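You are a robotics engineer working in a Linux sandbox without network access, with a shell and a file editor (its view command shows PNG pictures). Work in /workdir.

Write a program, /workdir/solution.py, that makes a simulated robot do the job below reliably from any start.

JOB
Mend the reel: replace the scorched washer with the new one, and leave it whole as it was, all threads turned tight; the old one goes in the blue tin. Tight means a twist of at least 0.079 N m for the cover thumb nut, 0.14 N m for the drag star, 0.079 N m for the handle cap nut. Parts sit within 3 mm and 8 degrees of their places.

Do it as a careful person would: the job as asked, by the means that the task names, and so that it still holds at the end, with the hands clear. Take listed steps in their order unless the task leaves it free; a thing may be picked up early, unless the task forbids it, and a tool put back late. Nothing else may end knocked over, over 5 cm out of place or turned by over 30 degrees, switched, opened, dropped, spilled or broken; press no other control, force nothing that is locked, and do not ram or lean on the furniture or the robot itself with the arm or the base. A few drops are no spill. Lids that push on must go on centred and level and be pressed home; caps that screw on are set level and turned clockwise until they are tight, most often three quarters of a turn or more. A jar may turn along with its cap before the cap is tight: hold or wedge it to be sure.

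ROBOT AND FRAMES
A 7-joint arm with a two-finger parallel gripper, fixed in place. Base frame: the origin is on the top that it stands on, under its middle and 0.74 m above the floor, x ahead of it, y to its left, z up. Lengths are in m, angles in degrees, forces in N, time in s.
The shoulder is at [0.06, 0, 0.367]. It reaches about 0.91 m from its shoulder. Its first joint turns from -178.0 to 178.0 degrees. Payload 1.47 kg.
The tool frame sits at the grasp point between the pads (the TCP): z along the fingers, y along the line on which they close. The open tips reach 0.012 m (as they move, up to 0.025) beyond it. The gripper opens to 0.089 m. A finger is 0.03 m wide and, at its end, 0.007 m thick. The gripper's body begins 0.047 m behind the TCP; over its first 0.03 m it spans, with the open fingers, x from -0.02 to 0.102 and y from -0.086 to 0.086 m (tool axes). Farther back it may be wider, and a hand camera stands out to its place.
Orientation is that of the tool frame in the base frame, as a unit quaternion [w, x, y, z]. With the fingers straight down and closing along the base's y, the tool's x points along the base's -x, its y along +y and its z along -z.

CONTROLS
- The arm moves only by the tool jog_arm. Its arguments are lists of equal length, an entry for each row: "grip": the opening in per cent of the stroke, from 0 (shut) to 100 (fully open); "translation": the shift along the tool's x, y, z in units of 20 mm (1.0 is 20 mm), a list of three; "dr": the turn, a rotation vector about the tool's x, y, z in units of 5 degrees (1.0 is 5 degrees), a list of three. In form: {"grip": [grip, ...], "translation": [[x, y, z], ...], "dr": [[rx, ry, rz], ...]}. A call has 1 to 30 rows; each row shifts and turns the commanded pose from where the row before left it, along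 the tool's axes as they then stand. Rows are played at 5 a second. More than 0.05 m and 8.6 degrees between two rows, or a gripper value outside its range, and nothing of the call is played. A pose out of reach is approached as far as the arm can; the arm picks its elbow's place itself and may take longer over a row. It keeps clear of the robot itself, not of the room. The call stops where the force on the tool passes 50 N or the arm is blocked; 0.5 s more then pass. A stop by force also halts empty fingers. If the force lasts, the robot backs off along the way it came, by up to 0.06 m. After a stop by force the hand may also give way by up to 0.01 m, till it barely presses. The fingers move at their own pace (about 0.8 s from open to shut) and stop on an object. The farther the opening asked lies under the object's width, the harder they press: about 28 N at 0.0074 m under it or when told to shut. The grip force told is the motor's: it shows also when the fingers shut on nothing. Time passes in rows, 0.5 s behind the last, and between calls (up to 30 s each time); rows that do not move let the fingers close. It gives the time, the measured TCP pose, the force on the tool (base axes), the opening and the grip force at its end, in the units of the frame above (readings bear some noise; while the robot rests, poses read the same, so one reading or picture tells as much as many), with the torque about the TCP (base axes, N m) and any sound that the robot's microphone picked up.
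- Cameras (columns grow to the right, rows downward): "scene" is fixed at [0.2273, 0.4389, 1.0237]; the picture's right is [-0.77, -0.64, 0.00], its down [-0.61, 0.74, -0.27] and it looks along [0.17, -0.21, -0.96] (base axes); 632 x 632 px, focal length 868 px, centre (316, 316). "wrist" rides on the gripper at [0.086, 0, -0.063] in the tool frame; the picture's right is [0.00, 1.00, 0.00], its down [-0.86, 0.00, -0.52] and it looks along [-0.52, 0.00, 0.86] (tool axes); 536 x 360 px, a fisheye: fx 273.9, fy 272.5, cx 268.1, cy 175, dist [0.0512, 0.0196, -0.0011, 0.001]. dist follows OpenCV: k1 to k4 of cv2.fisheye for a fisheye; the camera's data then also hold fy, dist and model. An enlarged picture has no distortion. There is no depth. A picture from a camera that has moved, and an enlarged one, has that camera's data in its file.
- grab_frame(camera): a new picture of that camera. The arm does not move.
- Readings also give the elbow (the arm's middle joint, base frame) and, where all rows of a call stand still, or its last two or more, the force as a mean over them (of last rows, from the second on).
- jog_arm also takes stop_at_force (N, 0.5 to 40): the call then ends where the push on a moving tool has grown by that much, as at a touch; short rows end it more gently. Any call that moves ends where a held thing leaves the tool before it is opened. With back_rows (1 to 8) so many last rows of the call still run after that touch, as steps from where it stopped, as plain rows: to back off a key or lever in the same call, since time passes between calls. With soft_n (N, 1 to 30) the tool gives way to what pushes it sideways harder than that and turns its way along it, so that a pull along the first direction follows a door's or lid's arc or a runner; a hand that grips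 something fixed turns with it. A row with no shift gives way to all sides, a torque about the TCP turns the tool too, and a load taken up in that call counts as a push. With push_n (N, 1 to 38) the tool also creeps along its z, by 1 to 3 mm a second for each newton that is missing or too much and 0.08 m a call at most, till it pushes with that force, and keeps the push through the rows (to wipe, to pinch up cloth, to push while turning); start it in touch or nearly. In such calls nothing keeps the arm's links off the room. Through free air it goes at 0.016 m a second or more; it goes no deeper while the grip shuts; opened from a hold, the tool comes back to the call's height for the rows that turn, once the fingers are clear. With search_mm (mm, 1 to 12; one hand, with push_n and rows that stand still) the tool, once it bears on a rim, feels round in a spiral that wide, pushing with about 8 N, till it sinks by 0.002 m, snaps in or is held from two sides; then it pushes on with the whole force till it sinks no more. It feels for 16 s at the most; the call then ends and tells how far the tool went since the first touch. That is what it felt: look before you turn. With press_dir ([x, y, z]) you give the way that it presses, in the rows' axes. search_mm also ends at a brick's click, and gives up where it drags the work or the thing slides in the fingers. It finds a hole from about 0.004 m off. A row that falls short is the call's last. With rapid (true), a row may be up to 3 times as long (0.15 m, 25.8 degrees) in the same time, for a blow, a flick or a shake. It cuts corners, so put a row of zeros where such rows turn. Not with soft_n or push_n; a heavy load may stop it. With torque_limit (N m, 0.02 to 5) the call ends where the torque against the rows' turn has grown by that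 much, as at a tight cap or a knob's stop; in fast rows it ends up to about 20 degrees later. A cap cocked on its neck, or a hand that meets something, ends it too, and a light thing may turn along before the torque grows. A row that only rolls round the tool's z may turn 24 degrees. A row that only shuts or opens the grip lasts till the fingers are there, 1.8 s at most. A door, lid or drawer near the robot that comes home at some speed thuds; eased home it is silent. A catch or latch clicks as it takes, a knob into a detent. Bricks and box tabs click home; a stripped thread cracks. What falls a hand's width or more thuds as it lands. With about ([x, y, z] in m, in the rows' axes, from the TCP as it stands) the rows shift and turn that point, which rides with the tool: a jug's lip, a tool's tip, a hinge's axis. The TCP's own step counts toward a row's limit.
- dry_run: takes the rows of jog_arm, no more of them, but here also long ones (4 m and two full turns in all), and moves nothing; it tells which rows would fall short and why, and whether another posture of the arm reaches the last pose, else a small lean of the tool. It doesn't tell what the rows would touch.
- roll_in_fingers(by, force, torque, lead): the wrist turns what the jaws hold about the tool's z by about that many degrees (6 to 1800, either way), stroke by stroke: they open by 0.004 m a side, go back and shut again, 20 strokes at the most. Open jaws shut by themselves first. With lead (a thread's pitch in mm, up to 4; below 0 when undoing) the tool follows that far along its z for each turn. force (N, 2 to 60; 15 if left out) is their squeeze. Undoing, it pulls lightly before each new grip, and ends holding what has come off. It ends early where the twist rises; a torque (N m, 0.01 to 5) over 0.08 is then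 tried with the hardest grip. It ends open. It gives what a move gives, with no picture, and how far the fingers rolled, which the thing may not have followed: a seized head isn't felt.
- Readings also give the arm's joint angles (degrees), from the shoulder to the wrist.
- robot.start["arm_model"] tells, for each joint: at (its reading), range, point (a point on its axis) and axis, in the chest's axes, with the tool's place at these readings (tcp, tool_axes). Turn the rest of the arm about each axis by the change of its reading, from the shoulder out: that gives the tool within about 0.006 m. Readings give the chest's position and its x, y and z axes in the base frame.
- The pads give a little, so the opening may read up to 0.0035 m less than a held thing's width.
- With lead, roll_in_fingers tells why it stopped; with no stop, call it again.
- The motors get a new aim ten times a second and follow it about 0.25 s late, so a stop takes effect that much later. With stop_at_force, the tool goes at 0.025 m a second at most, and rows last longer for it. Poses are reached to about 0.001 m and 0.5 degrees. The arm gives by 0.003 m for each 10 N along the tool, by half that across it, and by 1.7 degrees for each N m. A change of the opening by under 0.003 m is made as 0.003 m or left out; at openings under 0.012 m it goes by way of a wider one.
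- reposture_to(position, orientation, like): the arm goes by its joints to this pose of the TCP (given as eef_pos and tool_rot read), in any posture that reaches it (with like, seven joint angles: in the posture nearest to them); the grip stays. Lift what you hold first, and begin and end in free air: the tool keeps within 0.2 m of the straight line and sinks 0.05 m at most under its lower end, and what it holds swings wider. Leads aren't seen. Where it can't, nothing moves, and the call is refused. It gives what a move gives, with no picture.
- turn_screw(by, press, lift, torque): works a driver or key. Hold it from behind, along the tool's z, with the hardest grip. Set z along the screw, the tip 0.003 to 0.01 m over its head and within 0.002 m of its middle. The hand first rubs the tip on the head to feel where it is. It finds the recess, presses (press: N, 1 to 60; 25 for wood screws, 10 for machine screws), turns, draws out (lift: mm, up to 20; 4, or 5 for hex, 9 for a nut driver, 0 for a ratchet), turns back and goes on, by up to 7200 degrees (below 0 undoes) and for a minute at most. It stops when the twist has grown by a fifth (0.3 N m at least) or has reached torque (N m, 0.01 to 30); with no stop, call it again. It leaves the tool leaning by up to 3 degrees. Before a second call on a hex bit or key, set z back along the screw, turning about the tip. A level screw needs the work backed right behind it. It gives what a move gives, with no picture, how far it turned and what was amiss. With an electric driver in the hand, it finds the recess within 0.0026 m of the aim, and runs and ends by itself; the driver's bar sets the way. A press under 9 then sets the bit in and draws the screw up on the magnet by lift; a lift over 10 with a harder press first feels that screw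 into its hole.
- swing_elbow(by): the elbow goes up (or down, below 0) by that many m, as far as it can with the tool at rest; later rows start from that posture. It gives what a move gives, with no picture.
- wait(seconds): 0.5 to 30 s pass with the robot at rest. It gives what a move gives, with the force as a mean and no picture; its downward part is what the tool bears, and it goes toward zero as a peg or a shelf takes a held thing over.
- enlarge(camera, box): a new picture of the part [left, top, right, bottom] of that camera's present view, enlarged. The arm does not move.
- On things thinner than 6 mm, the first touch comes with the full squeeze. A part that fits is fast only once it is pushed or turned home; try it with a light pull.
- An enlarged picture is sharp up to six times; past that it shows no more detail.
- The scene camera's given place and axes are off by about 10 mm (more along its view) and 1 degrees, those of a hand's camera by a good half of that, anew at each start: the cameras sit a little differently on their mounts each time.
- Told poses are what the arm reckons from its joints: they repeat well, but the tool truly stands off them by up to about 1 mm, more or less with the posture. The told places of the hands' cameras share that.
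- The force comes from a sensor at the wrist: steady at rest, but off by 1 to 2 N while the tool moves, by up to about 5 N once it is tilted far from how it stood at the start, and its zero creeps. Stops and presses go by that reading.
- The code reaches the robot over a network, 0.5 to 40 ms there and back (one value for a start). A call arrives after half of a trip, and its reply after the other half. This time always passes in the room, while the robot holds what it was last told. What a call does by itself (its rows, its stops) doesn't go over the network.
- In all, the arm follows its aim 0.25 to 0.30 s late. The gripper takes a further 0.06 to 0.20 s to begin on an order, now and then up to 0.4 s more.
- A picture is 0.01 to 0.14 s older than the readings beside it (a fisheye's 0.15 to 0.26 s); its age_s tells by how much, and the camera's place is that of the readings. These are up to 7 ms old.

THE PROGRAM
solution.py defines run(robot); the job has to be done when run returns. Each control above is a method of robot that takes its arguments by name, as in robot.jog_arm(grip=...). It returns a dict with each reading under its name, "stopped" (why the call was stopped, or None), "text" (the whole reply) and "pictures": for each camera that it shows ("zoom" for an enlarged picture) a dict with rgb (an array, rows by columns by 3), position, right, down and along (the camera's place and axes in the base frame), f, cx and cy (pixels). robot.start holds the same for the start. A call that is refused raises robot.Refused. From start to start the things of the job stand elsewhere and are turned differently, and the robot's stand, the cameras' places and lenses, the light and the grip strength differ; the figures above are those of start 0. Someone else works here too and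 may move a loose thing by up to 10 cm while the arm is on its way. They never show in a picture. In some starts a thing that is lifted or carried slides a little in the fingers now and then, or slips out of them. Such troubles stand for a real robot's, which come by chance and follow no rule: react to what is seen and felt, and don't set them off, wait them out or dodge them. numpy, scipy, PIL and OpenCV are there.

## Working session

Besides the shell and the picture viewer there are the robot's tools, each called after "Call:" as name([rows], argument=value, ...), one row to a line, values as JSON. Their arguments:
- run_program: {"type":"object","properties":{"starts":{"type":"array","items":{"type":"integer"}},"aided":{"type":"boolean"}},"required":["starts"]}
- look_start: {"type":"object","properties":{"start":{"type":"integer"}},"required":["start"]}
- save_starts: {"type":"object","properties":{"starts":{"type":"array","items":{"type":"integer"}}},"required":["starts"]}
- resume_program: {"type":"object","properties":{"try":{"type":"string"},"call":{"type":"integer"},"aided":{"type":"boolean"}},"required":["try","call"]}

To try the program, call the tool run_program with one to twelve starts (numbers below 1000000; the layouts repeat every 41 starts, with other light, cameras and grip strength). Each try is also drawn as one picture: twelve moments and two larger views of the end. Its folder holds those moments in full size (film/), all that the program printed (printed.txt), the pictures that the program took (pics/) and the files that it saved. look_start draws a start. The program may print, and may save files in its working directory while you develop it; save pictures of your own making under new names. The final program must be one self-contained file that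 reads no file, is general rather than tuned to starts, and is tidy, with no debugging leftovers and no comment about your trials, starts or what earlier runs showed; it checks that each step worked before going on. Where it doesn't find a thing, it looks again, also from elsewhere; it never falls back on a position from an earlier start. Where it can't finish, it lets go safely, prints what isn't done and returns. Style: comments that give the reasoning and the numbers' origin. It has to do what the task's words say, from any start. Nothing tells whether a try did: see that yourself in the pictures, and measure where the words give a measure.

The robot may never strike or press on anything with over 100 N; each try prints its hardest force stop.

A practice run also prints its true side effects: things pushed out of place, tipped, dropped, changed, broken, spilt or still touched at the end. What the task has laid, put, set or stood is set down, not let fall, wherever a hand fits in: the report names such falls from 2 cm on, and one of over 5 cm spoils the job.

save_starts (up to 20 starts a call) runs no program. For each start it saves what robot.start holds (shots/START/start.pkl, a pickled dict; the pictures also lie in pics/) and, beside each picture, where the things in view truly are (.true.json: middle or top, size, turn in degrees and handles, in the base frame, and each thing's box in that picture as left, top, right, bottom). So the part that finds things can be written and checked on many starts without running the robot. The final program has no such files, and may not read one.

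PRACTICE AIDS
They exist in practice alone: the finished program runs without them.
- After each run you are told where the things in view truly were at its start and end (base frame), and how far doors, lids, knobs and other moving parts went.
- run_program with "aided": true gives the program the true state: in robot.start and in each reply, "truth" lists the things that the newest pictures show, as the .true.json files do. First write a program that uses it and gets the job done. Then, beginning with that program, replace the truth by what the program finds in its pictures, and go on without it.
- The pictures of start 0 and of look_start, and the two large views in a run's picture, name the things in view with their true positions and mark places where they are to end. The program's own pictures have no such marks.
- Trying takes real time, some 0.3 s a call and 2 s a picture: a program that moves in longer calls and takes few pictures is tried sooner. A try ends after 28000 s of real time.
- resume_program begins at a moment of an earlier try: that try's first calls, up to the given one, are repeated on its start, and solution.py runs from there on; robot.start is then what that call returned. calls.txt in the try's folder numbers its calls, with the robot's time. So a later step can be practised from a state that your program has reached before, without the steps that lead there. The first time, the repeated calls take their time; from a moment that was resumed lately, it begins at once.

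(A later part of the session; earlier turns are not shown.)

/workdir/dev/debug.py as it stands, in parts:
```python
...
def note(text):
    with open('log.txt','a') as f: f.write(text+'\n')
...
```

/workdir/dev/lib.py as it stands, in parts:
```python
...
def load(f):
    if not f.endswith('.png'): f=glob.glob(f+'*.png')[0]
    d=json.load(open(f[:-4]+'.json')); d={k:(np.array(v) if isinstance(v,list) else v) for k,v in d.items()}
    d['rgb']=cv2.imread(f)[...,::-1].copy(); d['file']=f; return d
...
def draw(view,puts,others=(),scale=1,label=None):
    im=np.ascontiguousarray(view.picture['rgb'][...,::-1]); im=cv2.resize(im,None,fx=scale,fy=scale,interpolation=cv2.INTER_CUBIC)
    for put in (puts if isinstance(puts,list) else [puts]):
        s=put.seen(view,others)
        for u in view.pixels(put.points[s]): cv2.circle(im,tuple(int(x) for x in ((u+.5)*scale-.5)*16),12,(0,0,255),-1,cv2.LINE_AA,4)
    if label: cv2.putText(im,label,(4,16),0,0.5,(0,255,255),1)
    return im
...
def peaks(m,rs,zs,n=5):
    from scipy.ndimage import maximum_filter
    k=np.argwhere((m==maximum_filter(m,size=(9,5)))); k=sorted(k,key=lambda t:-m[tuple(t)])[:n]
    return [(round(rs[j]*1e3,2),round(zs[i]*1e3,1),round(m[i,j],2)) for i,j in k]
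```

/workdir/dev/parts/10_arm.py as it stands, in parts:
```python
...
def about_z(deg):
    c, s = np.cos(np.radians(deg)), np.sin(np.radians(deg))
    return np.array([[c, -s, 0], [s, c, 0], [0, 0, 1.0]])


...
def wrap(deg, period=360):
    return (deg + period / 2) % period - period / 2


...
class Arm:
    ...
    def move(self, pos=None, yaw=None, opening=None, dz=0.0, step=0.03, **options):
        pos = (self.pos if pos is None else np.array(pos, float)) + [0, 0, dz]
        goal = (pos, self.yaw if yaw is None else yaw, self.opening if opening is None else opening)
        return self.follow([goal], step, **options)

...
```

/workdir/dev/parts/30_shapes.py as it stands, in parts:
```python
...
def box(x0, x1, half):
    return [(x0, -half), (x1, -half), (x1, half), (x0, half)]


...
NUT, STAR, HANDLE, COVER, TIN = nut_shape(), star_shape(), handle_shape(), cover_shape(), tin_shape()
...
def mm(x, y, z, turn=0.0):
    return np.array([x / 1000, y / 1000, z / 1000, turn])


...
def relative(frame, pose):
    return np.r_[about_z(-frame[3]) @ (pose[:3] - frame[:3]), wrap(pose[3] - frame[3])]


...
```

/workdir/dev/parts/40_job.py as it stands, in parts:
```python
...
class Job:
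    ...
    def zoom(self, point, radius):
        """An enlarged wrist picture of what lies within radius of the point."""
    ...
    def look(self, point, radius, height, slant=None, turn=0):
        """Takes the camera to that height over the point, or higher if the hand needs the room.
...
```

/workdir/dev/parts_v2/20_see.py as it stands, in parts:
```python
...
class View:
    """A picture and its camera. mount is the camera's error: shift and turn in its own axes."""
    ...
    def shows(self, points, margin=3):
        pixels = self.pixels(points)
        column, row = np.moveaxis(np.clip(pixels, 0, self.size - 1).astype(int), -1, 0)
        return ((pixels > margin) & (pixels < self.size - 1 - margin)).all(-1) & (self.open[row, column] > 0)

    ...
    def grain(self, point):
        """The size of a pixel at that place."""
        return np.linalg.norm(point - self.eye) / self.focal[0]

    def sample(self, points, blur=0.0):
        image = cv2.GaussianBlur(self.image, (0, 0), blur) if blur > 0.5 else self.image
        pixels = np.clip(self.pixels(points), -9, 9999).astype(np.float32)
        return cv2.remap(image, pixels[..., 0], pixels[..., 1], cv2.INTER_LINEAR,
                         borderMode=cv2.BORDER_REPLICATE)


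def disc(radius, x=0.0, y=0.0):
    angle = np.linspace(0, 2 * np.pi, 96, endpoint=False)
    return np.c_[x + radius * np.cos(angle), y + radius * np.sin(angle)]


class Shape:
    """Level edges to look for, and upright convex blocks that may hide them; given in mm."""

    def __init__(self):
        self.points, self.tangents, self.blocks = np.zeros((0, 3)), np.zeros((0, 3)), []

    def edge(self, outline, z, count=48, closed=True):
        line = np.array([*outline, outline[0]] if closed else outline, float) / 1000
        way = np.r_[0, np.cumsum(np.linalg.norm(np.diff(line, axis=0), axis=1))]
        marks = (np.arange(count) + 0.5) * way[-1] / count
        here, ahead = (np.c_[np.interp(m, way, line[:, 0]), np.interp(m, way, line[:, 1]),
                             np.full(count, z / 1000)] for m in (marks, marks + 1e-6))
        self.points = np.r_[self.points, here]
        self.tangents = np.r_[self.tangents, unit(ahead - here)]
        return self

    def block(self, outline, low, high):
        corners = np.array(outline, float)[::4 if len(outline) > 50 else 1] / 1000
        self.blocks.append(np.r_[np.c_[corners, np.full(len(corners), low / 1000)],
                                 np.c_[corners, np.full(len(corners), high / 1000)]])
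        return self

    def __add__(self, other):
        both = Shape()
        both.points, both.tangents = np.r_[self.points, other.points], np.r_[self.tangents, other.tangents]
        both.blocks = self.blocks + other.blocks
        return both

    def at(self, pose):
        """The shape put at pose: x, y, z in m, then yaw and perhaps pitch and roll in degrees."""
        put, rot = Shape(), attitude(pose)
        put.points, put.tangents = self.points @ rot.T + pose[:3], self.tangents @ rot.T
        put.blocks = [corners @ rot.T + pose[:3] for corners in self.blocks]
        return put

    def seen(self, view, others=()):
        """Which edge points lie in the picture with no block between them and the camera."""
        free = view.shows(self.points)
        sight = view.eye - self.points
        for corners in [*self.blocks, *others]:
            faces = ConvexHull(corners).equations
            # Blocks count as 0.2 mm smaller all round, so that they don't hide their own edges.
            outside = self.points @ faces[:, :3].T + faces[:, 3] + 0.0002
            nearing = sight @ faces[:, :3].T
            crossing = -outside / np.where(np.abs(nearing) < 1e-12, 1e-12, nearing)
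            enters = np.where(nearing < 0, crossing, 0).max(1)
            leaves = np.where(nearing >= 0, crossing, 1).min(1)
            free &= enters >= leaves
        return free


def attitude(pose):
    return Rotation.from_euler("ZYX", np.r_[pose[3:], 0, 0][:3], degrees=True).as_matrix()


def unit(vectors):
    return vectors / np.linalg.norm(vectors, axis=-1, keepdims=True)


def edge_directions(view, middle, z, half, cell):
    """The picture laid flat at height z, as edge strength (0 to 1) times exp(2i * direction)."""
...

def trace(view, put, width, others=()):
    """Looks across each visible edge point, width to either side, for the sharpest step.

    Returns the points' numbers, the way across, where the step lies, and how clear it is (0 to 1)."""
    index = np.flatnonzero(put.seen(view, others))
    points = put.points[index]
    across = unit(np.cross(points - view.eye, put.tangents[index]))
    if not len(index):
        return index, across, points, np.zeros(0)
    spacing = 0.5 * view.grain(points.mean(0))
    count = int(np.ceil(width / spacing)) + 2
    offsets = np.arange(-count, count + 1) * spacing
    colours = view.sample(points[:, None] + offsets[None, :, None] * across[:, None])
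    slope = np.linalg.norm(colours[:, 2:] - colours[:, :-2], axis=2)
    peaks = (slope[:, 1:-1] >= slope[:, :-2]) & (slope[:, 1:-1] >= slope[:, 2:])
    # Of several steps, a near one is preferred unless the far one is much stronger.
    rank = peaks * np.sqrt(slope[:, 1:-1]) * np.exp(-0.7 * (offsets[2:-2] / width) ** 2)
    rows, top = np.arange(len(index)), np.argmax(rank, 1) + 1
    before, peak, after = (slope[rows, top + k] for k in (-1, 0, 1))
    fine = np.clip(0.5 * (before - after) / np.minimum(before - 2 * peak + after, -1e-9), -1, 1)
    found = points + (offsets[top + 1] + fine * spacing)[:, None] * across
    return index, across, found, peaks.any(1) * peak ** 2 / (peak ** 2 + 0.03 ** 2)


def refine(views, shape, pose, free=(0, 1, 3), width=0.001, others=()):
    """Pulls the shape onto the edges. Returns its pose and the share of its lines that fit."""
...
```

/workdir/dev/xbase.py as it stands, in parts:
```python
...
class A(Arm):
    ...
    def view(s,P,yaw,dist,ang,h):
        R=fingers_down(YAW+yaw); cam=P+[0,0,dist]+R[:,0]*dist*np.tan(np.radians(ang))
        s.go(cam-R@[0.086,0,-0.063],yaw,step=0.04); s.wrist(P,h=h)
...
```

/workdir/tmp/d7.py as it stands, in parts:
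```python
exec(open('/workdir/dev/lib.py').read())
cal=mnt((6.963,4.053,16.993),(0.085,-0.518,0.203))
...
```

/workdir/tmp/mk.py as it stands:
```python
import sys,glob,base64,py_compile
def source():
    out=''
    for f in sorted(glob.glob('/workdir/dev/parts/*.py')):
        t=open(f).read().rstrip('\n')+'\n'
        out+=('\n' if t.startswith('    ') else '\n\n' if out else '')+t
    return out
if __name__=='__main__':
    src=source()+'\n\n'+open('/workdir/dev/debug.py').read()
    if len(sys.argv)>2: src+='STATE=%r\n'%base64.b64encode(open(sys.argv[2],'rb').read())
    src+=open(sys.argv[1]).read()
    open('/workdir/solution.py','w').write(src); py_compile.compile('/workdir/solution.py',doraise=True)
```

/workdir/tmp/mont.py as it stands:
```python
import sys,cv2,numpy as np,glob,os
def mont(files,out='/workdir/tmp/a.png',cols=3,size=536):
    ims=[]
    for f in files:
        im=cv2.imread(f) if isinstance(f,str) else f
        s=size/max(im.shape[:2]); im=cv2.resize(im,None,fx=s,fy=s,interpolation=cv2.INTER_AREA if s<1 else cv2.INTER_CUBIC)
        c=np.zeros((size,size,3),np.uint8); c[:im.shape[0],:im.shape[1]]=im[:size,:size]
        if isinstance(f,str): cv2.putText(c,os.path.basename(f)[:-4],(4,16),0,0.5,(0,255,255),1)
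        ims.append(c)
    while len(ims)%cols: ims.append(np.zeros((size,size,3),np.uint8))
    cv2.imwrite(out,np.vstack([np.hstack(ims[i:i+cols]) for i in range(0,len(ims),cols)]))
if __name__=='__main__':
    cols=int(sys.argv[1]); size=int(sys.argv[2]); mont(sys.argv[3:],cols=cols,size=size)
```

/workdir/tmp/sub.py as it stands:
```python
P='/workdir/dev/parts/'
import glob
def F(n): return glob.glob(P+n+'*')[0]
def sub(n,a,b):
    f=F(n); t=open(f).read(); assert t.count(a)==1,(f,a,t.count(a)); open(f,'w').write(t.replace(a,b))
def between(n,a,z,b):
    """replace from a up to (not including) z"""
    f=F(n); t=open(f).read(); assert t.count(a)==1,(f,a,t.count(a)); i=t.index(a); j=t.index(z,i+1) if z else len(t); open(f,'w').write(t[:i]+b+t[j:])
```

View /workdir/tmp/a.png

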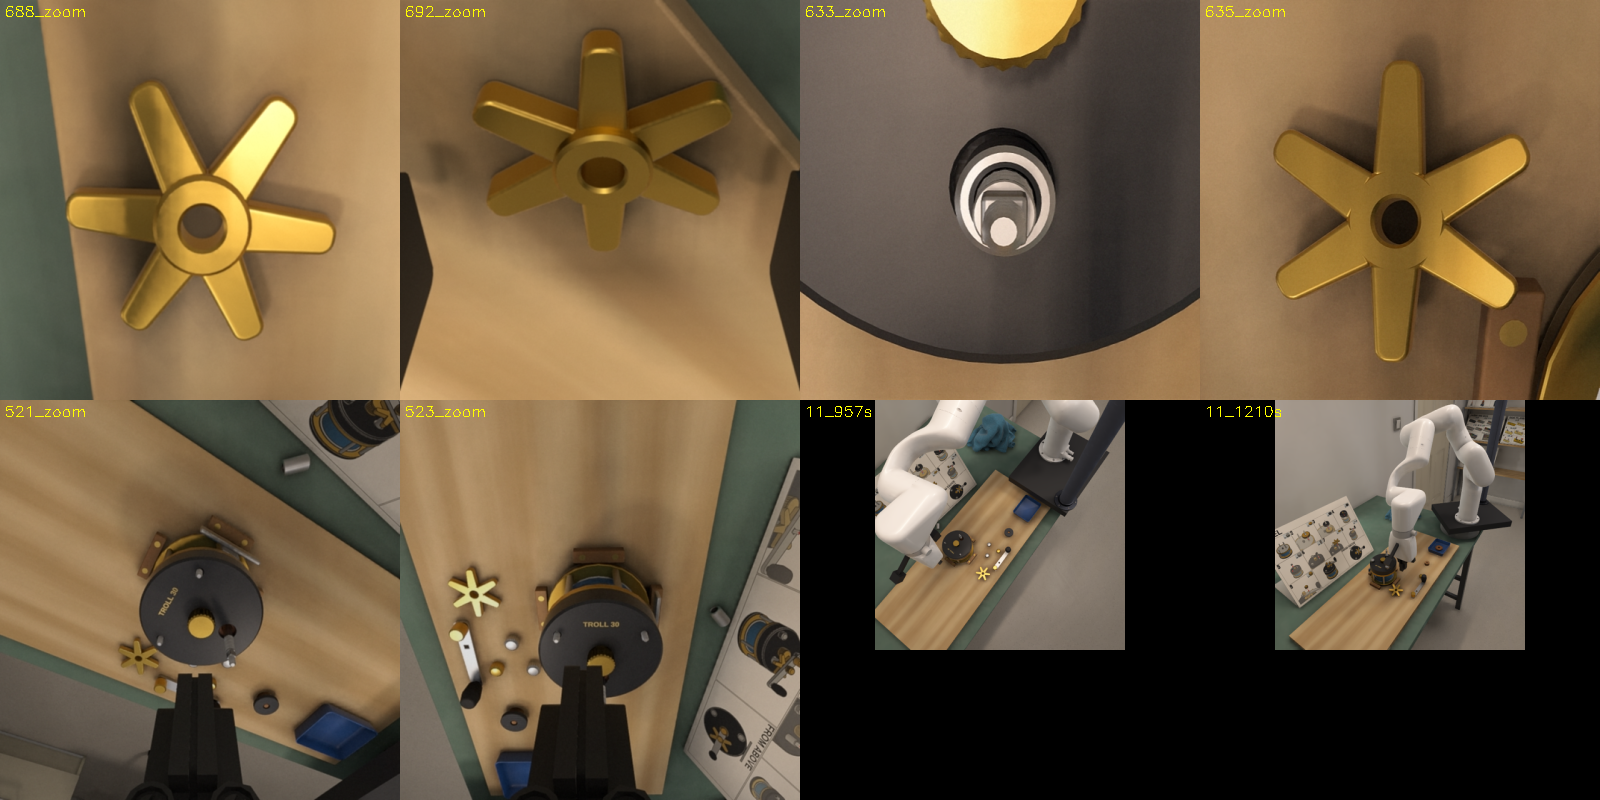

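```bash
cd /workdir && python3 - <<'EOF'
import json
recs=[json.loads(l) for l in open('runs/028_start8/falls.jsonl')]
r=recs[-1]
fallen=[(x['index'],x['truth'][0]['centre']) for x in recs if x['truth'] and x['truth'][0]['tilt']>10]
open('dev/r6.py','w').write(f'''
REC={ {k:r[k] for k in ('reel','board','mount','mounted','poses')} !r}
FALLEN={fallen!r}
'''+'''
def rebuilt(robot,rec):
    st=dict(robot.start); st['pictures']={'wrist':robot.grab_frame(camera='wrist')['pictures']['wrist']}
    class Fake: start=st
    job=Job(Fake); job.robot=robot; job.arm.robot=robot
    job.reel,job.board,job.mount=(np.array(rec[k]) for k in('reel','board','mount'))
    job.mounted=[job.things[i] for i in rec['mounted']]
    for t,p in zip(job.things,rec['poses']): t.pose=None if p is None else np.array(p)
    job.arm.yaw=job.facing+wrap(job.arm.yaw-job.facing); return job
@guarded
def run(robot):
    job=rebuilt(robot,REC); job.arm.move(opening=0.088)
    for i,c in FALLEN:
        part=job.things[i]; r={'handle':0.065,'drag star':0.04}.get(part.name,0.02)
        for turn,slant in ((0,10),(-70,35),(30,35),(130,35)):
            job.look(np.array(c),r,max(0.125,2.5*r),slant,turn); note(f"{part.name} {c} {turn} {slant}")
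''')
print(fallen)
EOF
python3 tmp/mk.py dev/r6.py
```

```text
[(9, [0.446, 0.237, 0.028]), (8, [0.321, 0.381, 0.031]), (7, [0.357, 0.213, 0.025]), (6, [0.376, 0.373, 0.026]), (5, [0.457, 0.388, 0.113])]
```

Call:
resume_program(try="028_start8", call=364)

```text
start 8: the program ran to its end; ended at 882 s after 42 calls; force stops 0; side effects: none; picture: runs/030_start8/film.png
truly, at the start (base frame, m): new washer middle [0.248, 0.304, 0.033], turned -135.0 degrees; reel side cover middle [0.449, 0.343, 0.103], turned -135.0 degrees; drag sleeve middle [0.43, 0.324, 0.112], turned -135.0 degrees; reel handle middle [0.418, 0.312, 0.159], turned -135.0 degrees; cover thumb nut middle [0.439, 0.384, 0.112], turned -135.0 degrees; cover thumb nut middle [0.49, 0.333, 0.112], turned -135.0 degrees; drag star middle [0.43, 0.324, 0.129], turned -135.0 degrees; handle cap nut middle [0.43, 0.324, 0.151], turned -135.0 degrees; tin top [0.156, 0.212, 0.022], turned -135.0 degrees; trolling reel frame middle [0.45, 0.341, 0.086], turned -135.0 degrees; reel project board middle [0.421, 0.371, 0.018], turned -135.0 degrees; blue tin middle [0.156, 0.212, 0.029], turned -135.0 degrees
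truly, at the end (base frame, m): new washer middle [0.248, 0.304, 0.033], turned -135.0 degrees; reel side cover middle [0.451, 0.343, 0.103], turned -127.0 degrees; drag sleeve middle [0.357, 0.213, 0.025], turned -169.0 degrees; reel handle middle [0.446, 0.237, 0.028], turned 165.0 degrees; cover thumb nut middle [0.457, 0.388, 0.113], turned 145.0 degrees; cover thumb nut middle [0.377, 0.373, 0.026], turned 109.0 degrees; drag star middle [0.322, 0.382, 0.031], turned 11.0 degrees; handle cap nut middle [0.301, 0.372, 0.025], turned -129.0 degrees; scorched washer middle [0.434, 0.322, 0.097], turned -127.0 degrees; tin top [0.156, 0.212, 0.022], turned -135.0 degrees; trolling reel frame middle [0.452, 0.342, 0.086], turned -127.0 degrees; reel project board middle [0.421, 0.371, 0.018], turned -135.0 degrees; reel leaflet middle [0.704, 0.212, 0.133], turned -140.0 degrees; blue tin middle [0.156, 0.212, 0.029], turned -135.0 degrees
```

```bash
cd /workdir && python3 tmp/mont.py 5 320 $(ls runs/030_start8/pics/*zoom.png | tail -20); ls runs/030_start8/pics/*zoom.png | wc -l
```

```text
21
```

View /workdir/tmp/a.png

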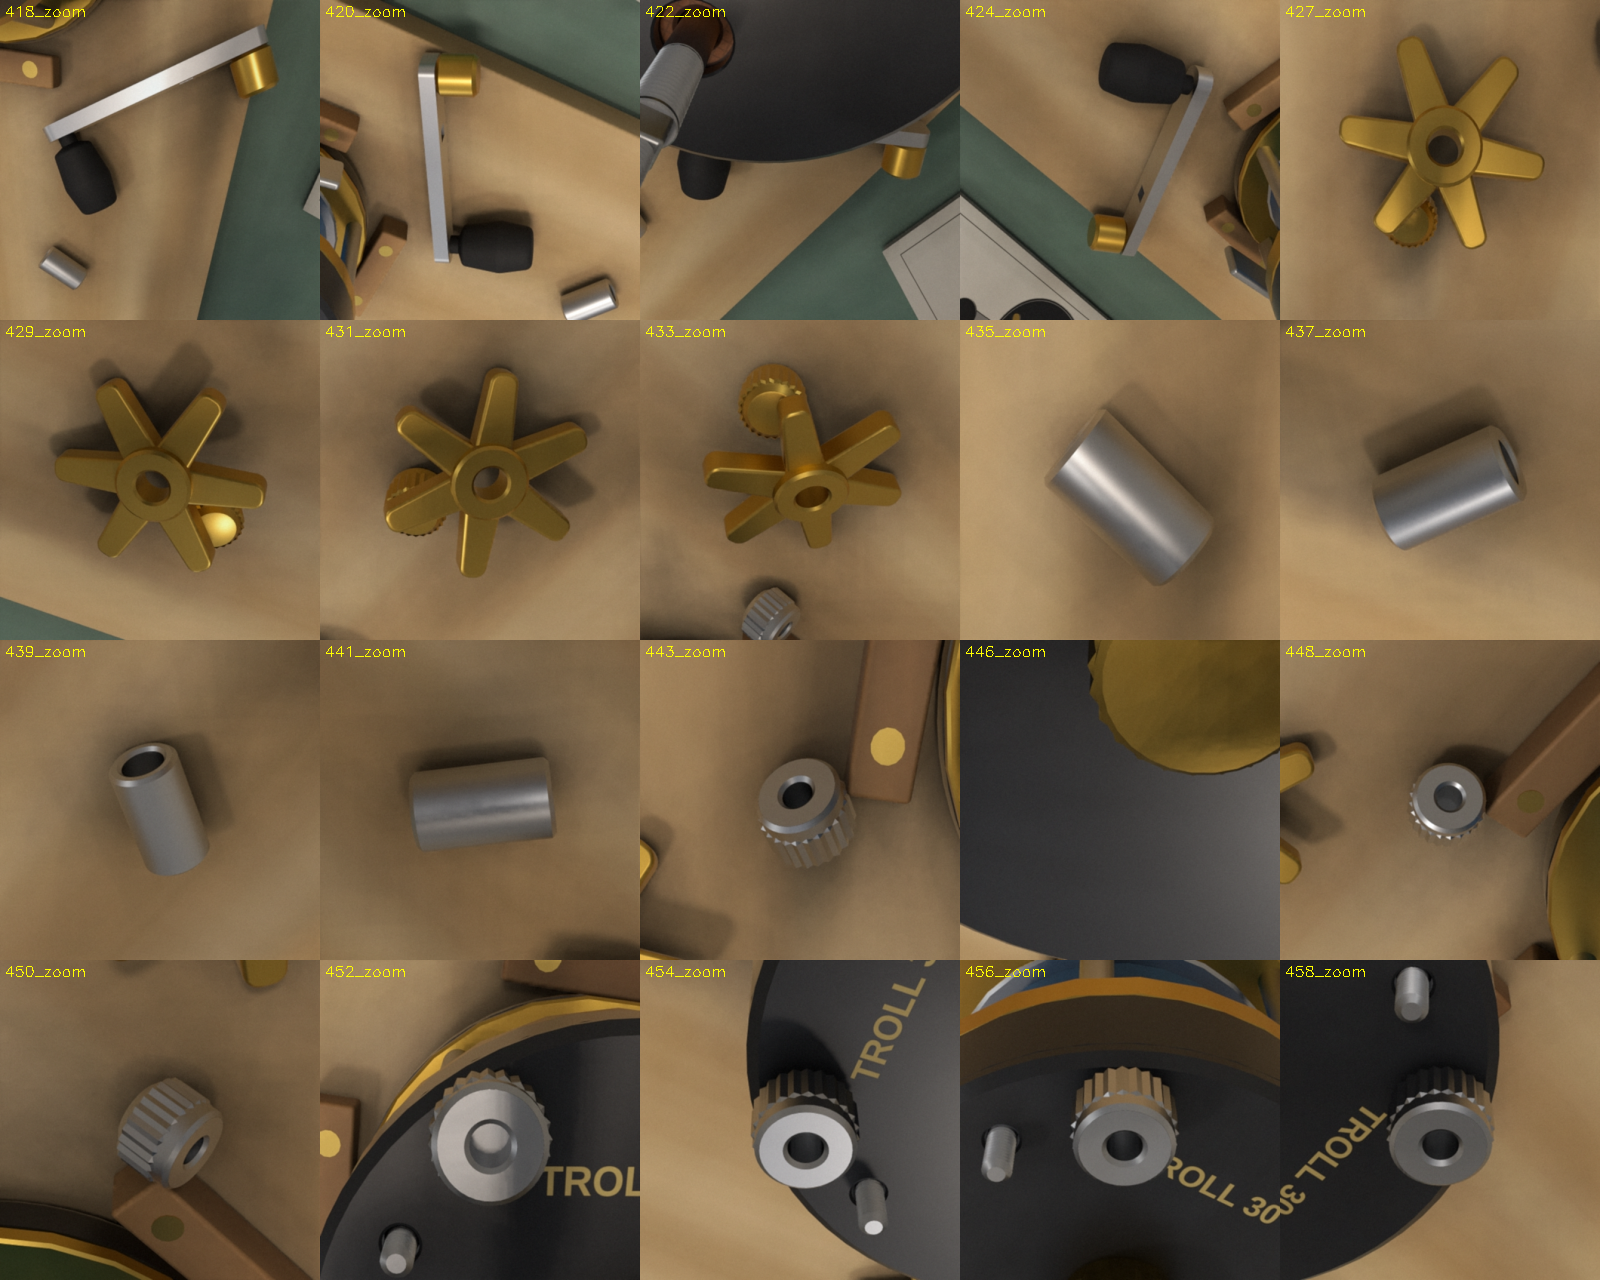

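```bash
cd /workdir && cp -r dev/parts dev/parts_v3 && python3 - <<'EOF'
import sys; sys.path.insert(0,'/workdir/tmp')
from sub import *
between('20','class Shape:','    def seen(self','''class Shape:
    """Edges to look for, and convex blocks that may hide them; given in mm.

    A line on a curved surface has a normal, and is an edge only where the sight grazes it."""

    def __init__(self):
        self.points, self.tangents, self.normals = (np.zeros((0, 3)) for _ in range(3))
        self.blocks = []

    def add(self, points, tangents, normals):
        self.points, self.tangents = np.r_[self.points, points], np.r_[self.tangents, tangents]
        self.normals = np.r_[self.normals, normals]
        return self

    def edge(self, outline, z, count=48, closed=True):
        line = np.array([*outline, outline[0]] if closed else outline, float) / 1000
        way = np.r_[0, np.cumsum(np.linalg.norm(np.diff(line, axis=0), axis=1))]
        marks = (np.arange(count) + 0.5) * way[-1] / count
        here, ahead = (np.c_[np.interp(m, way, line[:, 0]), np.interp(m, way, line[:, 1]),
                             np.full(count, z / 1000)] for m in (marks, marks + 1e-6))
        return self.add(here, unit(ahead - here), 0 * here)

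    def block(self, outline, low, high):
        corners = np.array(outline, float)[::4 if len(outline) > 50 else 1] / 1000
        self.blocks.append(np.r_[np.c_[corners, np.full(len(corners), low / 1000)],
                                 np.c_[corners, np.full(len(corners), high / 1000)]])
        return self

    def turned(self, profile, spacing, x=0.0):
        """A convex turned body, from the radius and height of each corner of its profile."""
        out, corners = np.c_[disc(1)[::3], np.zeros(32)], []
        for radius, z in profile:
            corners.append((out * radius + [x, 0, z]) / 1000)
            self.edge(disc(radius, x), z, int(2 * np.pi * radius / spacing))
        for low, high in zip(corners, corners[1:]):
            count, along = int(1000 * np.linalg.norm(high[0] - low[0]) / spacing), unit(high - low)
            for share in (np.arange(count) + 0.5) / max(count, 1):
                self.add(low + share * (high - low), along, np.cross(along, np.cross(out, [0, 0, 1])))
        self.blocks.append(np.concatenate(corners))
        return self

    def __add__(self, other):
        both = Shape().add(self.points, self.tangents, self.normals).add(other.points, other.tangents, other.normals)
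        both.blocks = self.blocks + other.blocks
        return both

    def at(self, pose):
        """The shape put at pose: x, y, z in m, then yaw and perhaps pitch and roll in degrees."""
        rot = attitude(pose)
        put = Shape().add(self.points @ rot.T + pose[:3], self.tangents @ rot.T, self.normals @ rot.T)
        put.blocks = [corners @ rot.T + pose[:3] for corners in self.blocks]
        return put

''')
sub('20','''        free = view.shows(self.points)
        sight = view.eye - self.points
''','''        sight = view.eye - self.points
        # A turned body has a line every 11 degrees, so one is always within 0.1 of grazing.
        free = view.shows(self.points) & (np.abs((self.normals * unit(sight)).sum(1)) < 0.1)
''')
sub('20','''def trace(view, put, width, others=()):''','''def search_lies(view, shape, poses, middle, reach, cell):
    """Like search, for a shape that may lie any way: tries each of the poses, which are near middle.

    Returns each one's best place as (score, pose), best first. The shape is cast along the lines
    of sight onto the level of middle, which is true enough for some 50 mm round."""
    def cast(points):
        return (view.eye + (points - view.eye) * (middle[2] - view.eye[2]) / (points[:, 2:] - view.eye[2]) - middle)[:, :2]

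    puts = [shape.at(pose) for pose in poses]
    shifts, size = int(np.ceil(reach / cell)), int(max(np.abs(cast(put.points)).max() for put in puts) / cell) + 1
    edges = edge_directions(view, middle, middle[2], shifts + size, cell)
    edges, found = np.dstack([edges.real, edges.imag]).astype(np.float32), []
    for pose, put in zip(poses, puts):
        seen = put.faces(view.eye)
        here = cast(put.points[seen])
        x, y = unit(cast(put.points[seen] + 1e-4 * put.tangents[seen]) - here).T
        column, row = np.round(here / cell).astype(int).T + size
        stencil = np.zeros((2 * size + 1, 2 * size + 1, 2), np.float32)
        np.add.at(stencil, (row, column), np.c_[y * y - x * x, -2 * x * y])
        _, score, _, place = cv2.minMaxLoc(cv2.matchTemplate(edges, stencil, cv2.TM_CCORR) / seen.sum())
        found.append((score, pose + np.r_[(np.array(place) - shifts) * cell, 0, 0, 0, 0]))
    return sorted(found, key=lambda guess: -guess[0])


def trace(view, put, width, others=()):''')
between('20','    def seen(self','            faces = ConvexHull','''    def seen(self, view, others=()):
        return view.shows(self.points) & self.faces(view.eye, others)

    def faces(self, eye, others=()):
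        """Which edge points have no block between them and the eye."""
        sight = eye - self.points
        # A turned body has a line every 11 degrees, so one is always within 0.1 of grazing.
        free = np.abs((self.normals * unit(sight)).sum(1)) < 0.1
        for corners in [*self.blocks, *others]:
''')
EOF
python3 - <<'EOF'
import pickle,glob,numpy as np
np.set_printoptions(precision=3,suppress=True)
s=pickle.load(open(sorted(glob.glob('/workdir/shots/*/start.pkl'))[0],'rb'))
m=s['arm_model']; 
print({k:v for k,v in m.items() if k!='joints'}) if isinstance(m,dict) else None
for j in (m['joints'] if isinstance(m,dict) else m): print(j)
EOF
tail -20 runs/030_start8/log.txt | awk 'NR%4==1'; grep -o "REC=.*" dev/r6.py | cut -c1-400
```

```text
{'at': [72.22, -19.67, 8.49, 128.62, 3.01, 70.96, -100.7], 'range': [[-175.0, 175.0], [-116.0, 118.0], [-175.0, 175.0], [-3.0, 181.0], [-175.0, 175.0], [-95.0, 178.0], [-175.0, 175.0]], 'point': [[0.06, 0.0, 0.0], [0.06, 0.0, 0.0], [0.0299, -0.0939, 0.2759], [0.0374, -0.045, 0.2934], [0.0986, 0.2986, 0.2543], [0.0986, 0.2986, 0.2543], [0.1128, 0.3731, 0.1572]], 'axis': [[0.0, 0.0, 1.0], [-0.9523, 0.3053, 0.0], [-0.1028, -0.3205, 0.9417], [-0.9843, 0.1696, -0.0497], [0.1765, 0.9282, -0.3276], [-0.9824, 0.1868, 0.0], [-0.0003, -0.0014, -1.0]], 'slides': [False, False, False, False, False, False, False], 'tcp': [0.1127, 0.3729, 0.0074], 'tool_axes': [[-1.0, 0.0011, 0.0003], [0.0011, 1.0, -0.0014], [-0.0003, -0.0014, -1.0]]}
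handle [0.446, 0.237, 0.028] 0 10
drag star [0.321, 0.381, 0.031] 0 10
sleeve [0.357, 0.213, 0.025] 0 10
cover thumb nut [0.376, 0.373, 0.026] 0 10
cover thumb nut [0.457, 0.388, 0.113] 0 10
REC={'reel': [0.4513883094233711, 0.3430427005047207, 0.0, -126.55022336389834], 'board': [0.45028706139077584, 0.3430645071303733, 0.0, -135.27138353870208], 'mount': [-0.001411684034886841, 0.0018831434230698056, 0.0007876846464472104, 0.0003459049970179091, -0.0020783428161709984, 0.015803834752774353], 'mounted': [3, 4], 'poses': [[0.15644883541457788, 0.21250137132762076, 0.018, -135.26258416Traceback (most recent call last):
  File "<stdin>", line 6, in <module>
KeyError: 'joints'
```

```bash
cd /workdir && cat > dev/fit1.py <<'EOF'
exec(open('/workdir/dev/lib.py').read())
exec(open('/workdir/dev/r6.py').read().split('def rebuilt')[0])
mount=np.array(REC['mount']); files=sorted(glob.glob('runs/030_start8/pics/*zoom.png'))[-20:]
V=[View(load(f),mount) for f in files]
def lie(centre,mid,d,t,s=0):
    r=Rotation.from_euler('ZXZ',[d,t,s],degrees=True); return np.r_[centre-r.apply(mid),r.as_euler('ZYX',degrees=True)]
def prof(views,pose,rs,zs,x=0,sil=True):
    """edge strength of rings on the side that faces each camera"""
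    R=attitude(pose); a=np.linspace(0,2*np.pi,72,endpoint=False); out=np.zeros((len(zs),len(rs))); 
    for v in views:
        e=R.T@(v.eye-pose[:3]); w=np.cos(a)*(e[0]-x)+np.sin(a)*e[1]>-0.01*np.linalg.norm(e)
        for i,z in enumerate(zs):
            P=np.stack([x+rs[None]*np.cos(a)[:,None],rs[None]*np.sin(a)[:,None],np.full((72,len(rs)),z)],-1)[w]
            T=np.c_[-np.sin(a),np.cos(a),0*a][w]@R.T; P=P@R.T+pose[:3]
            ac=unit(np.cross(P-v.eye,T[:,None])); g=v.grain(pose[:3])*.6
            out[i]+=np.sqrt(np.linalg.norm(v.sample(P+ac*g)-v.sample(P-ac*g),axis=2)).mean(0)/len(views)
    return out
nut=Shape().turned([(7.2,0),(8.3,3.3),(8.35,10.5),(6.05,12.8)],1).edge(disc(2.7),0,20)
slv=Shape().turned([(6.16,0),(7.05,.9),(7.05,23.1),(6.16,24)],1).edge(disc(5.08),0,32).edge(disc(5.08),24,32)
hnd=Shape().turned([(8.5,6),(8.5,20.3),(7,22.1)],1.5,-27).turned([(6,10),(11.5,22),(11.5,30),(8,42)],1.5,58).block(box(-30,62,7.4),0,6)
for z in (0,6):
    for sd in (-1,1): hnd.edge([(-33,7.6*sd),(62,7.6*sd)],z,50,closed=False)
star=STAR+Shape().edge(disc(4.6),0,24).edge(disc(9.5),0,48)
out=[]
for name,shape,mid,c,vs,lies in (('nut128',nut,6.4,FALLEN[3][1],[12,14,15],[(d,128,0) for d in range(0,360,15)]),('nut180',nut,6.4,FALLEN[4][1],[16,17,18,19],[(0,180,0)]),
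   ('slv',slv,12,FALLEN[2][1],[8,9,10,11],[(d,90,0) for d in range(0,180,10)]),('hnd',hnd,21,FALLEN[0][1],[0,1,3],[(d,t,0) for d in range(0,360,4) for t in(82,-82)]),
   ('star',star,5,FALLEN[1][1],[4,5,6,7],[(d,160,s) for d in range(0,360,45) for s in range(0,60,5)])):
    c=np.array(c); vs=[V[i] for i in vs]; m=np.array([.017 if name=='hnd' else 0,0,mid/1000]); t0=time.time()
    f=search_lies(vs[0],shape,[lie(c,m,*l) for l in lies],c,0.006,0.0003 if name!='hnd' else .0006)
    sc,p=f[0]; 
    for w in (0.002,0.001): p,fit=refine(vs,shape,p,range(6),w)
    print(name,round(sc,2),round(fit,2),p*[1e3,1e3,1e3,1,1,1],round(time.time()-t0,1))
    for v in vs[:3]: out.append(draw(v,shape.at(p)))
    if name[:3]=='nut': rs,zs=np.arange(.002,.009,.0001),np.arange(-.001,.014,.0002); print(peaks(prof(vs,p,rs,zs),rs,zs,10))
    if name=='star': rs,zs=np.arange(.003,.012,.0001),np.arange(-.002,.006,.0002); print(peaks(prof(vs,p,rs,zs),rs,zs,6))
ims=[cv2.resize(i,(320,320),interpolation=cv2.INTER_AREA) for i in out]
cv2.imwrite('tmp/a.png',np.vstack([np.hstack(ims[i::3]) for i in range(3)]))
EOF
python3 dev/fit1.py
```

```text
nut128 0.47 0.57 [379.118 378.633  30.743 -16.478  -2.775 128.81 ] 0.2
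[(np.float64(3.6), np.float64(0.0), np.float64(0.54)), (np.float64(8.0), np.float64(3.4), np.float64(0.34)), (np.float64(7.2), np.float64(0.0), np.float64(0.32)), (np.float64(2.2), np.float64(6.0), np.float64(0.3)), (np.float64(2.0), np.float64(2.0), np.float64(0.29)), (np.float64(8.1), np.float64(0.8), np.float64(0.29)), (np.float64(6.5), np.float64(12.4), np.float64(0.28)), (np.float64(8.9), np.float64(-0.6), np.float64(0.27)), (np.float64(8.9), np.float64(3.0), np.float64(0.27)), (np.float64(5.8), np.float64(12.8), np.float64(0.26))]
nut180 0.62 0.58 [458.093 388.088 119.015   5.607  -0.629 179.357] 0.3
[(np.float64(2.9), np.float64(0.8), np.float64(0.5)), (np.float64(3.6), np.float64(-0.2), np.float64(0.45)), (np.float64(8.2), np.float64(3.8), np.float64(0.38)), (np.float64(8.4), np.float64(10.0), np.float64(0.36)), (np.float64(8.1), np.float64(0.8), np.float64(0.34)), (np.float64(8.8), np.float64(-0.2), np.float64(0.31)), (np.float64(7.2), np.float64(5.0), np.float64(0.3)), (np.float64(6.5), np.float64(6.2), np.float64(0.3)), (np.float64(7.6), np.float64(11.6), np.float64(0.3)), (np.float64(2.0), np.float64(10.6), np.float64(0.29))]
slv 0.49 0.51 [355.556 224.867  24.789  10.435   0.004  90.273] 0.7
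hnd 0.6 0.37 [468.749 252.85   25.81  164.468   0.895 -81.953] 6.3
star 0.65 0.54 [324.215 383.888  34.924 -48.125   0.165 161.896] 1.0
[(np.float64(4.7), np.float64(0.0), np.float64(0.45)), (np.float64(9.8), np.float64(1.0), np.float64(0.35)), (np.float64(10.4), np.float64(0.2), np.float64(0.34)), (np.float64(9.7), np.float64(3.2), np.float64(0.32)), (np.float64(8.9), np.float64(3.8), np.float64(0.29)), (np.float64(8.9), np.float64(5.2), np.float64(0.28))]
```

View /workdir/tmp/a.png

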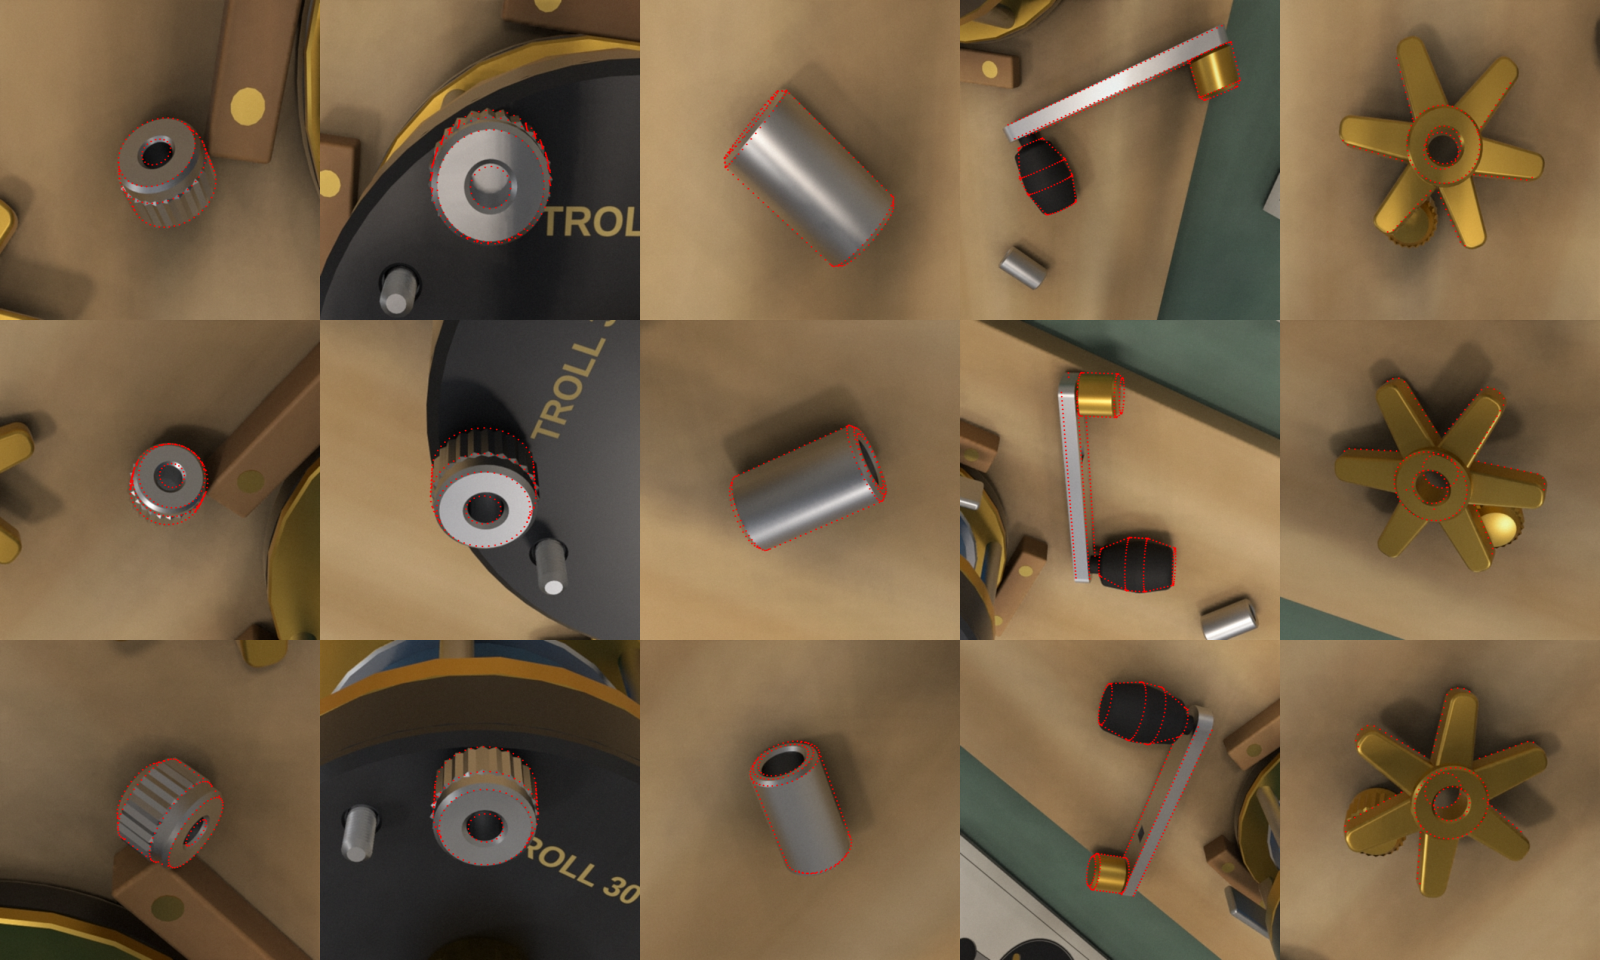

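```bash
cd /workdir && cat > dev/fit2.py <<'EOF'
exec(open('/workdir/dev/lib.py').read())
out=[]
for s,idx in ((8,0),(5,0)):
    r=[json.loads(l) for l in open(f'runs/028_start{s}/falls.jsonl')][idx]
    board=np.array(r['board']); mount=np.array(r['mount'])
    fs=sorted(glob.glob(f'runs/028_start{s}/pics/*zoom.png'))
    for f in (fs[1],fs[3],fs[4]):
        v=View(load(f),mount); g=np.arange(-.11,.11,.00042); X,Y=np.meshgrid(g,-g)
        P=np.stack([X,Y,0*X+.034],-1)@about_z(board[3]).T+board[:3]
        im=np.clip(np.exp(v.sample(P))-25,0,255).astype(np.uint8)[...,::-1].copy()
        for k in range(-100,101,20):
            u=int((k/1000+.11)/.00042); cv2.line(im,(u,0),(u,6),(0,255,255)); cv2.putText(im,str(k),(u-10,18),0,.35,(0,255,255)); cv2.putText(im,str(-k),(0,u+4),0,.35,(0,255,255))
        c=Shape()
        for t in range(0,360,90): c.edge(np.array(box(57,69,20))@about_z(t)[:2,:2].T,34,60)
        for p in c.points: cv2.circle(im,(int((p[0]+.11)/.00042),int((.11-p[1])/.00042)),1,(0,0,255),-1)
        out.append(im)
cv2.imwrite('tmp/a.png',np.vstack([np.hstack(out[:3]),np.hstack(out[3:])]))
EOF
python3 dev/fit2.py; python3 - <<'EOF'
import json,glob
f=sorted(glob.glob('/workdir/shots/8/pics/*true.json'))[0]
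d=json.load(open(f)); 
for t in (d if isinstance(d,list) else d['things']):
    if 'centre' in t: print(t['name'],t['size'],t.get('foot_top_z'))
EOF
```

```text
new washer [0.036, 0.036, 0.006] [0.03, 0.036]
reel side cover [0.108, 0.108, 0.037] [0.084, 0.121]
drag sleeve [0.014, 0.013, 0.024] [0.1, 0.124]
reel handle [0.105, 0.023, 0.042] [0.138, 0.18]
cover thumb nut [0.016, 0.015, 0.013] [0.106, 0.119]
cover thumb nut [0.016, 0.015, 0.013] [0.106, 0.119]
drag star [0.056, 0.05, 0.01] [0.124, 0.134]
handle cap nut [0.016, 0.015, 0.013] [0.144, 0.157]
trolling reel frame [0.108, 0.112, 0.135] [0.018, 0.153]
reel project board [0.76, 0.3, 0.035] [0.0, 0.035]
blue tin [0.1, 0.08, 0.022] [0.018, 0.04]
```

View /workdir/tmp/a.png

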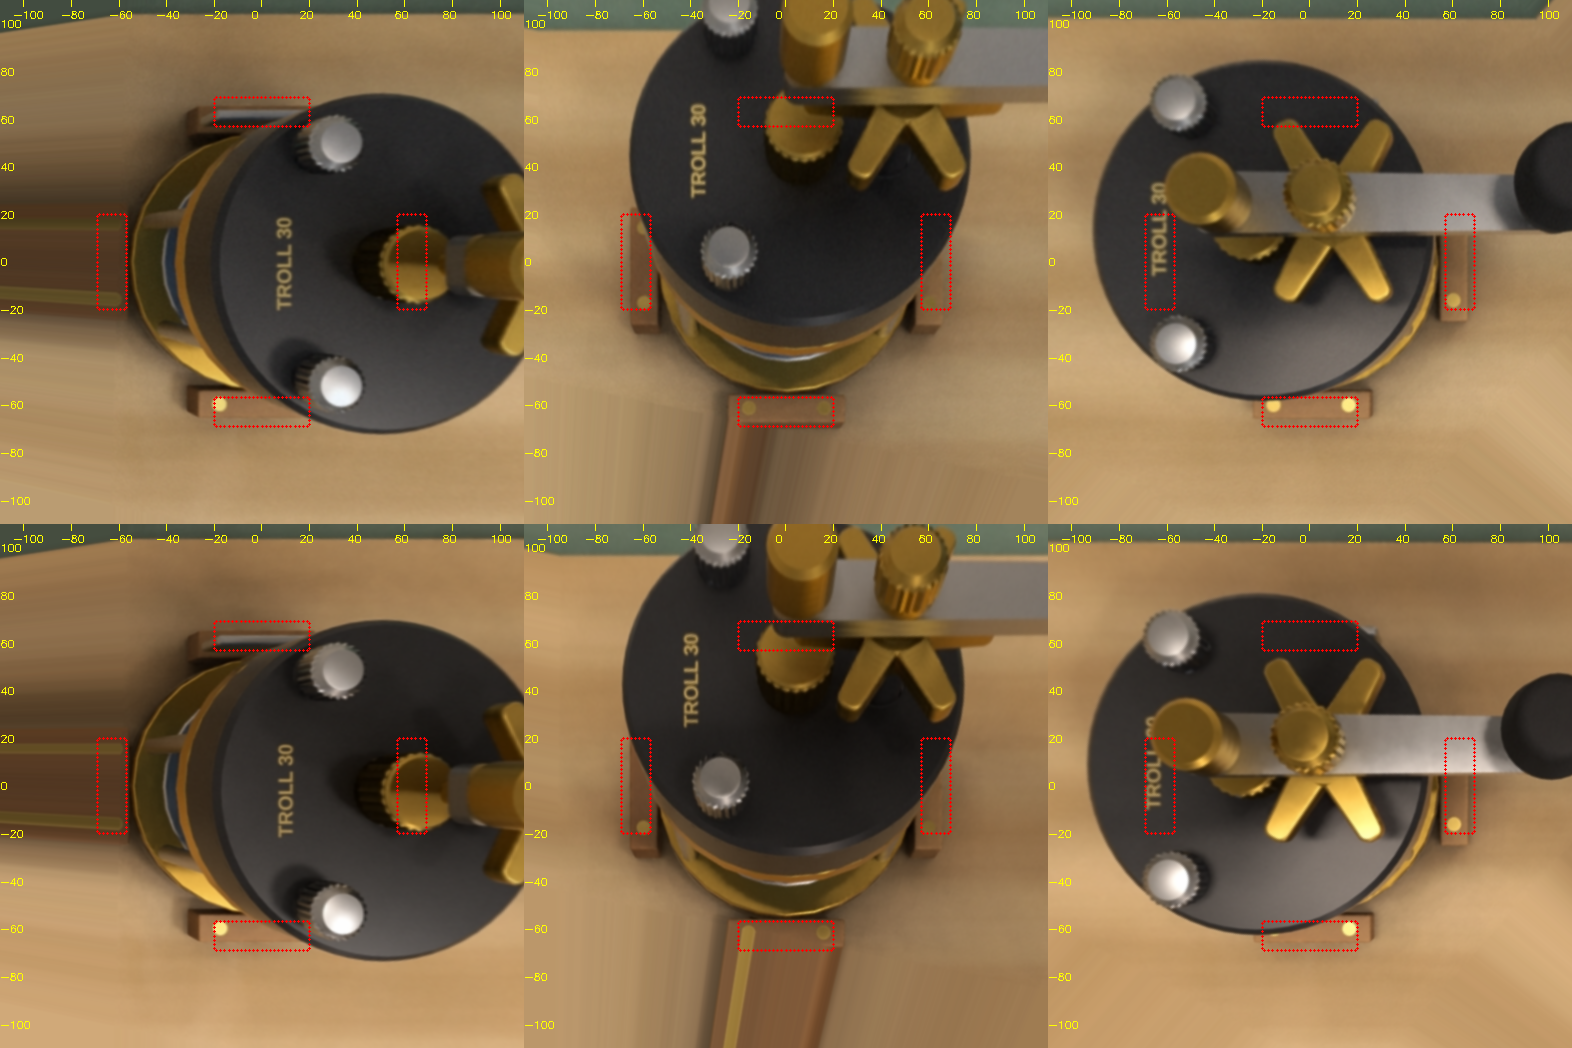

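```bash
cd /workdir && python3 - <<'EOF'
exec(open('/workdir/dev/lib.py').read())
rows=[]
for d in sorted(glob.glob('shots/*')):
    T={}
    for f in glob.glob(d+'/pics/*true.json'):
        j=json.load(open(f))
        for t in (j if isinstance(j,list) else j['things']):
            if 'centre' in t: T[t['name']]=t
    if 'reel leaflet' in T and 'reel side cover' in T:
        c,l=T['reel side cover'],T['reel leaflet']; p=relative(np.r_[c['centre'][:2],0,c['yaw']],np.r_[l['centre'],l['yaw']])
        s=l['size']; e=[(p[:3]+about_z(p[3])@[k*s[0]/2,-s[1]/2,0])[:2] for k in(-1,1)]
        rows.append([*p[:2],p[3],*e[0],*e[1]])
r=np.array(rows); print(len(r),s,l.get('tilt')); print(r.min(0),r.max(0)); print(np.sort(np.minimum(r[:,4],r[:,6])))
exec(open('/workdir/dev/r6.py').read().split('def rebuilt')[0])
files=sorted(glob.glob('runs/030_start8/pics/*zoom.png'))[-20:]; V=[View(load(f),np.array(REC['mount'])) for f in files[4:8]]
p=np.array([.324215,.383888,.034924,-48.125,.165,161.896])
for x0,x1 in ((11,15),(16,20),(21,25),(26.5,28)):
    best=[]
    for z in np.arange(0,10.6,.3):
      for dw in np.arange(-1,1.1,.2):
        s=Shape()
        for t in range(0,360,60):
            for sd in(-1,1):
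                o=[(x,sd*(np.interp(x,[9.5,25.8],[4.7,3.3])+dw)) for x in(x0,x1)] if x0<26 else [(27.9+dw,0),(27.8+dw,1.5*sd)]
                s.edge(np.array(o)@about_z(t)[:2,:2].T,z,4,closed=False)
        put=s.at(p); tot=0
        for v in V:
            ac=unit(np.cross(put.points-v.eye,put.tangents))*v.grain(p[:3])*.6
            tot+=np.sqrt(np.linalg.norm(v.sample((put.points+ac)[None])-v.sample((put.points-ac)[None]),axis=2)).mean()
        best.append((round(tot/4,3),round(z,1),round(dw,1)))
    print(x0,[tuple(map(float,b)) for b in sorted(best)[::-1][:5]])
EOF
```

```text
16 [0.42, 0.193, 0.265] 0
[ -0.114   0.242 -12.     -0.311   0.127   0.106   0.137] [ 0.049  0.287 12.    -0.144  0.232  0.271  0.225]
[0.127 0.137 0.138 0.138 0.139 0.142 0.142 0.145 0.146 0.146 0.152 0.156 0.159 0.161 0.162 0.173]
11 [(0.3709999918937683, 3.3, -0.0), (0.3700000047683716, 3.6, -0.0), (0.36800000071525574, 3.0, -0.0), (0.3630000054836273, 3.6, -0.2), (0.36000001430511475, 3.3, -0.2)]
16 [(0.3709999918937683, 3.6, -0.0), (0.3659999966621399, 3.0, -0.0), (0.3619999885559082, 3.3, -0.0), (0.3499999940395355, 3.9, -0.0), (0.34599998593330383, 3.3, 0.2)]
21 [(0.35600000619888306, 3.0, -0.0), (0.35499998927116394, 3.6, -0.0), (0.3490000069141388, 3.3, 0.2), (0.3490000069141388, 3.3, -0.0), (0.3440000116825104, 2.7, -0.2)]
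26.5 [(0.3630000054836273, 3.0, -0.2), (0.36000001430511475, 2.7, -0.2), (0.36000001430511475, 2.7, -0.4), (0.3569999933242798, 3.0, -0.4), (0.3490000069141388, 3.6, -0.0)]
```

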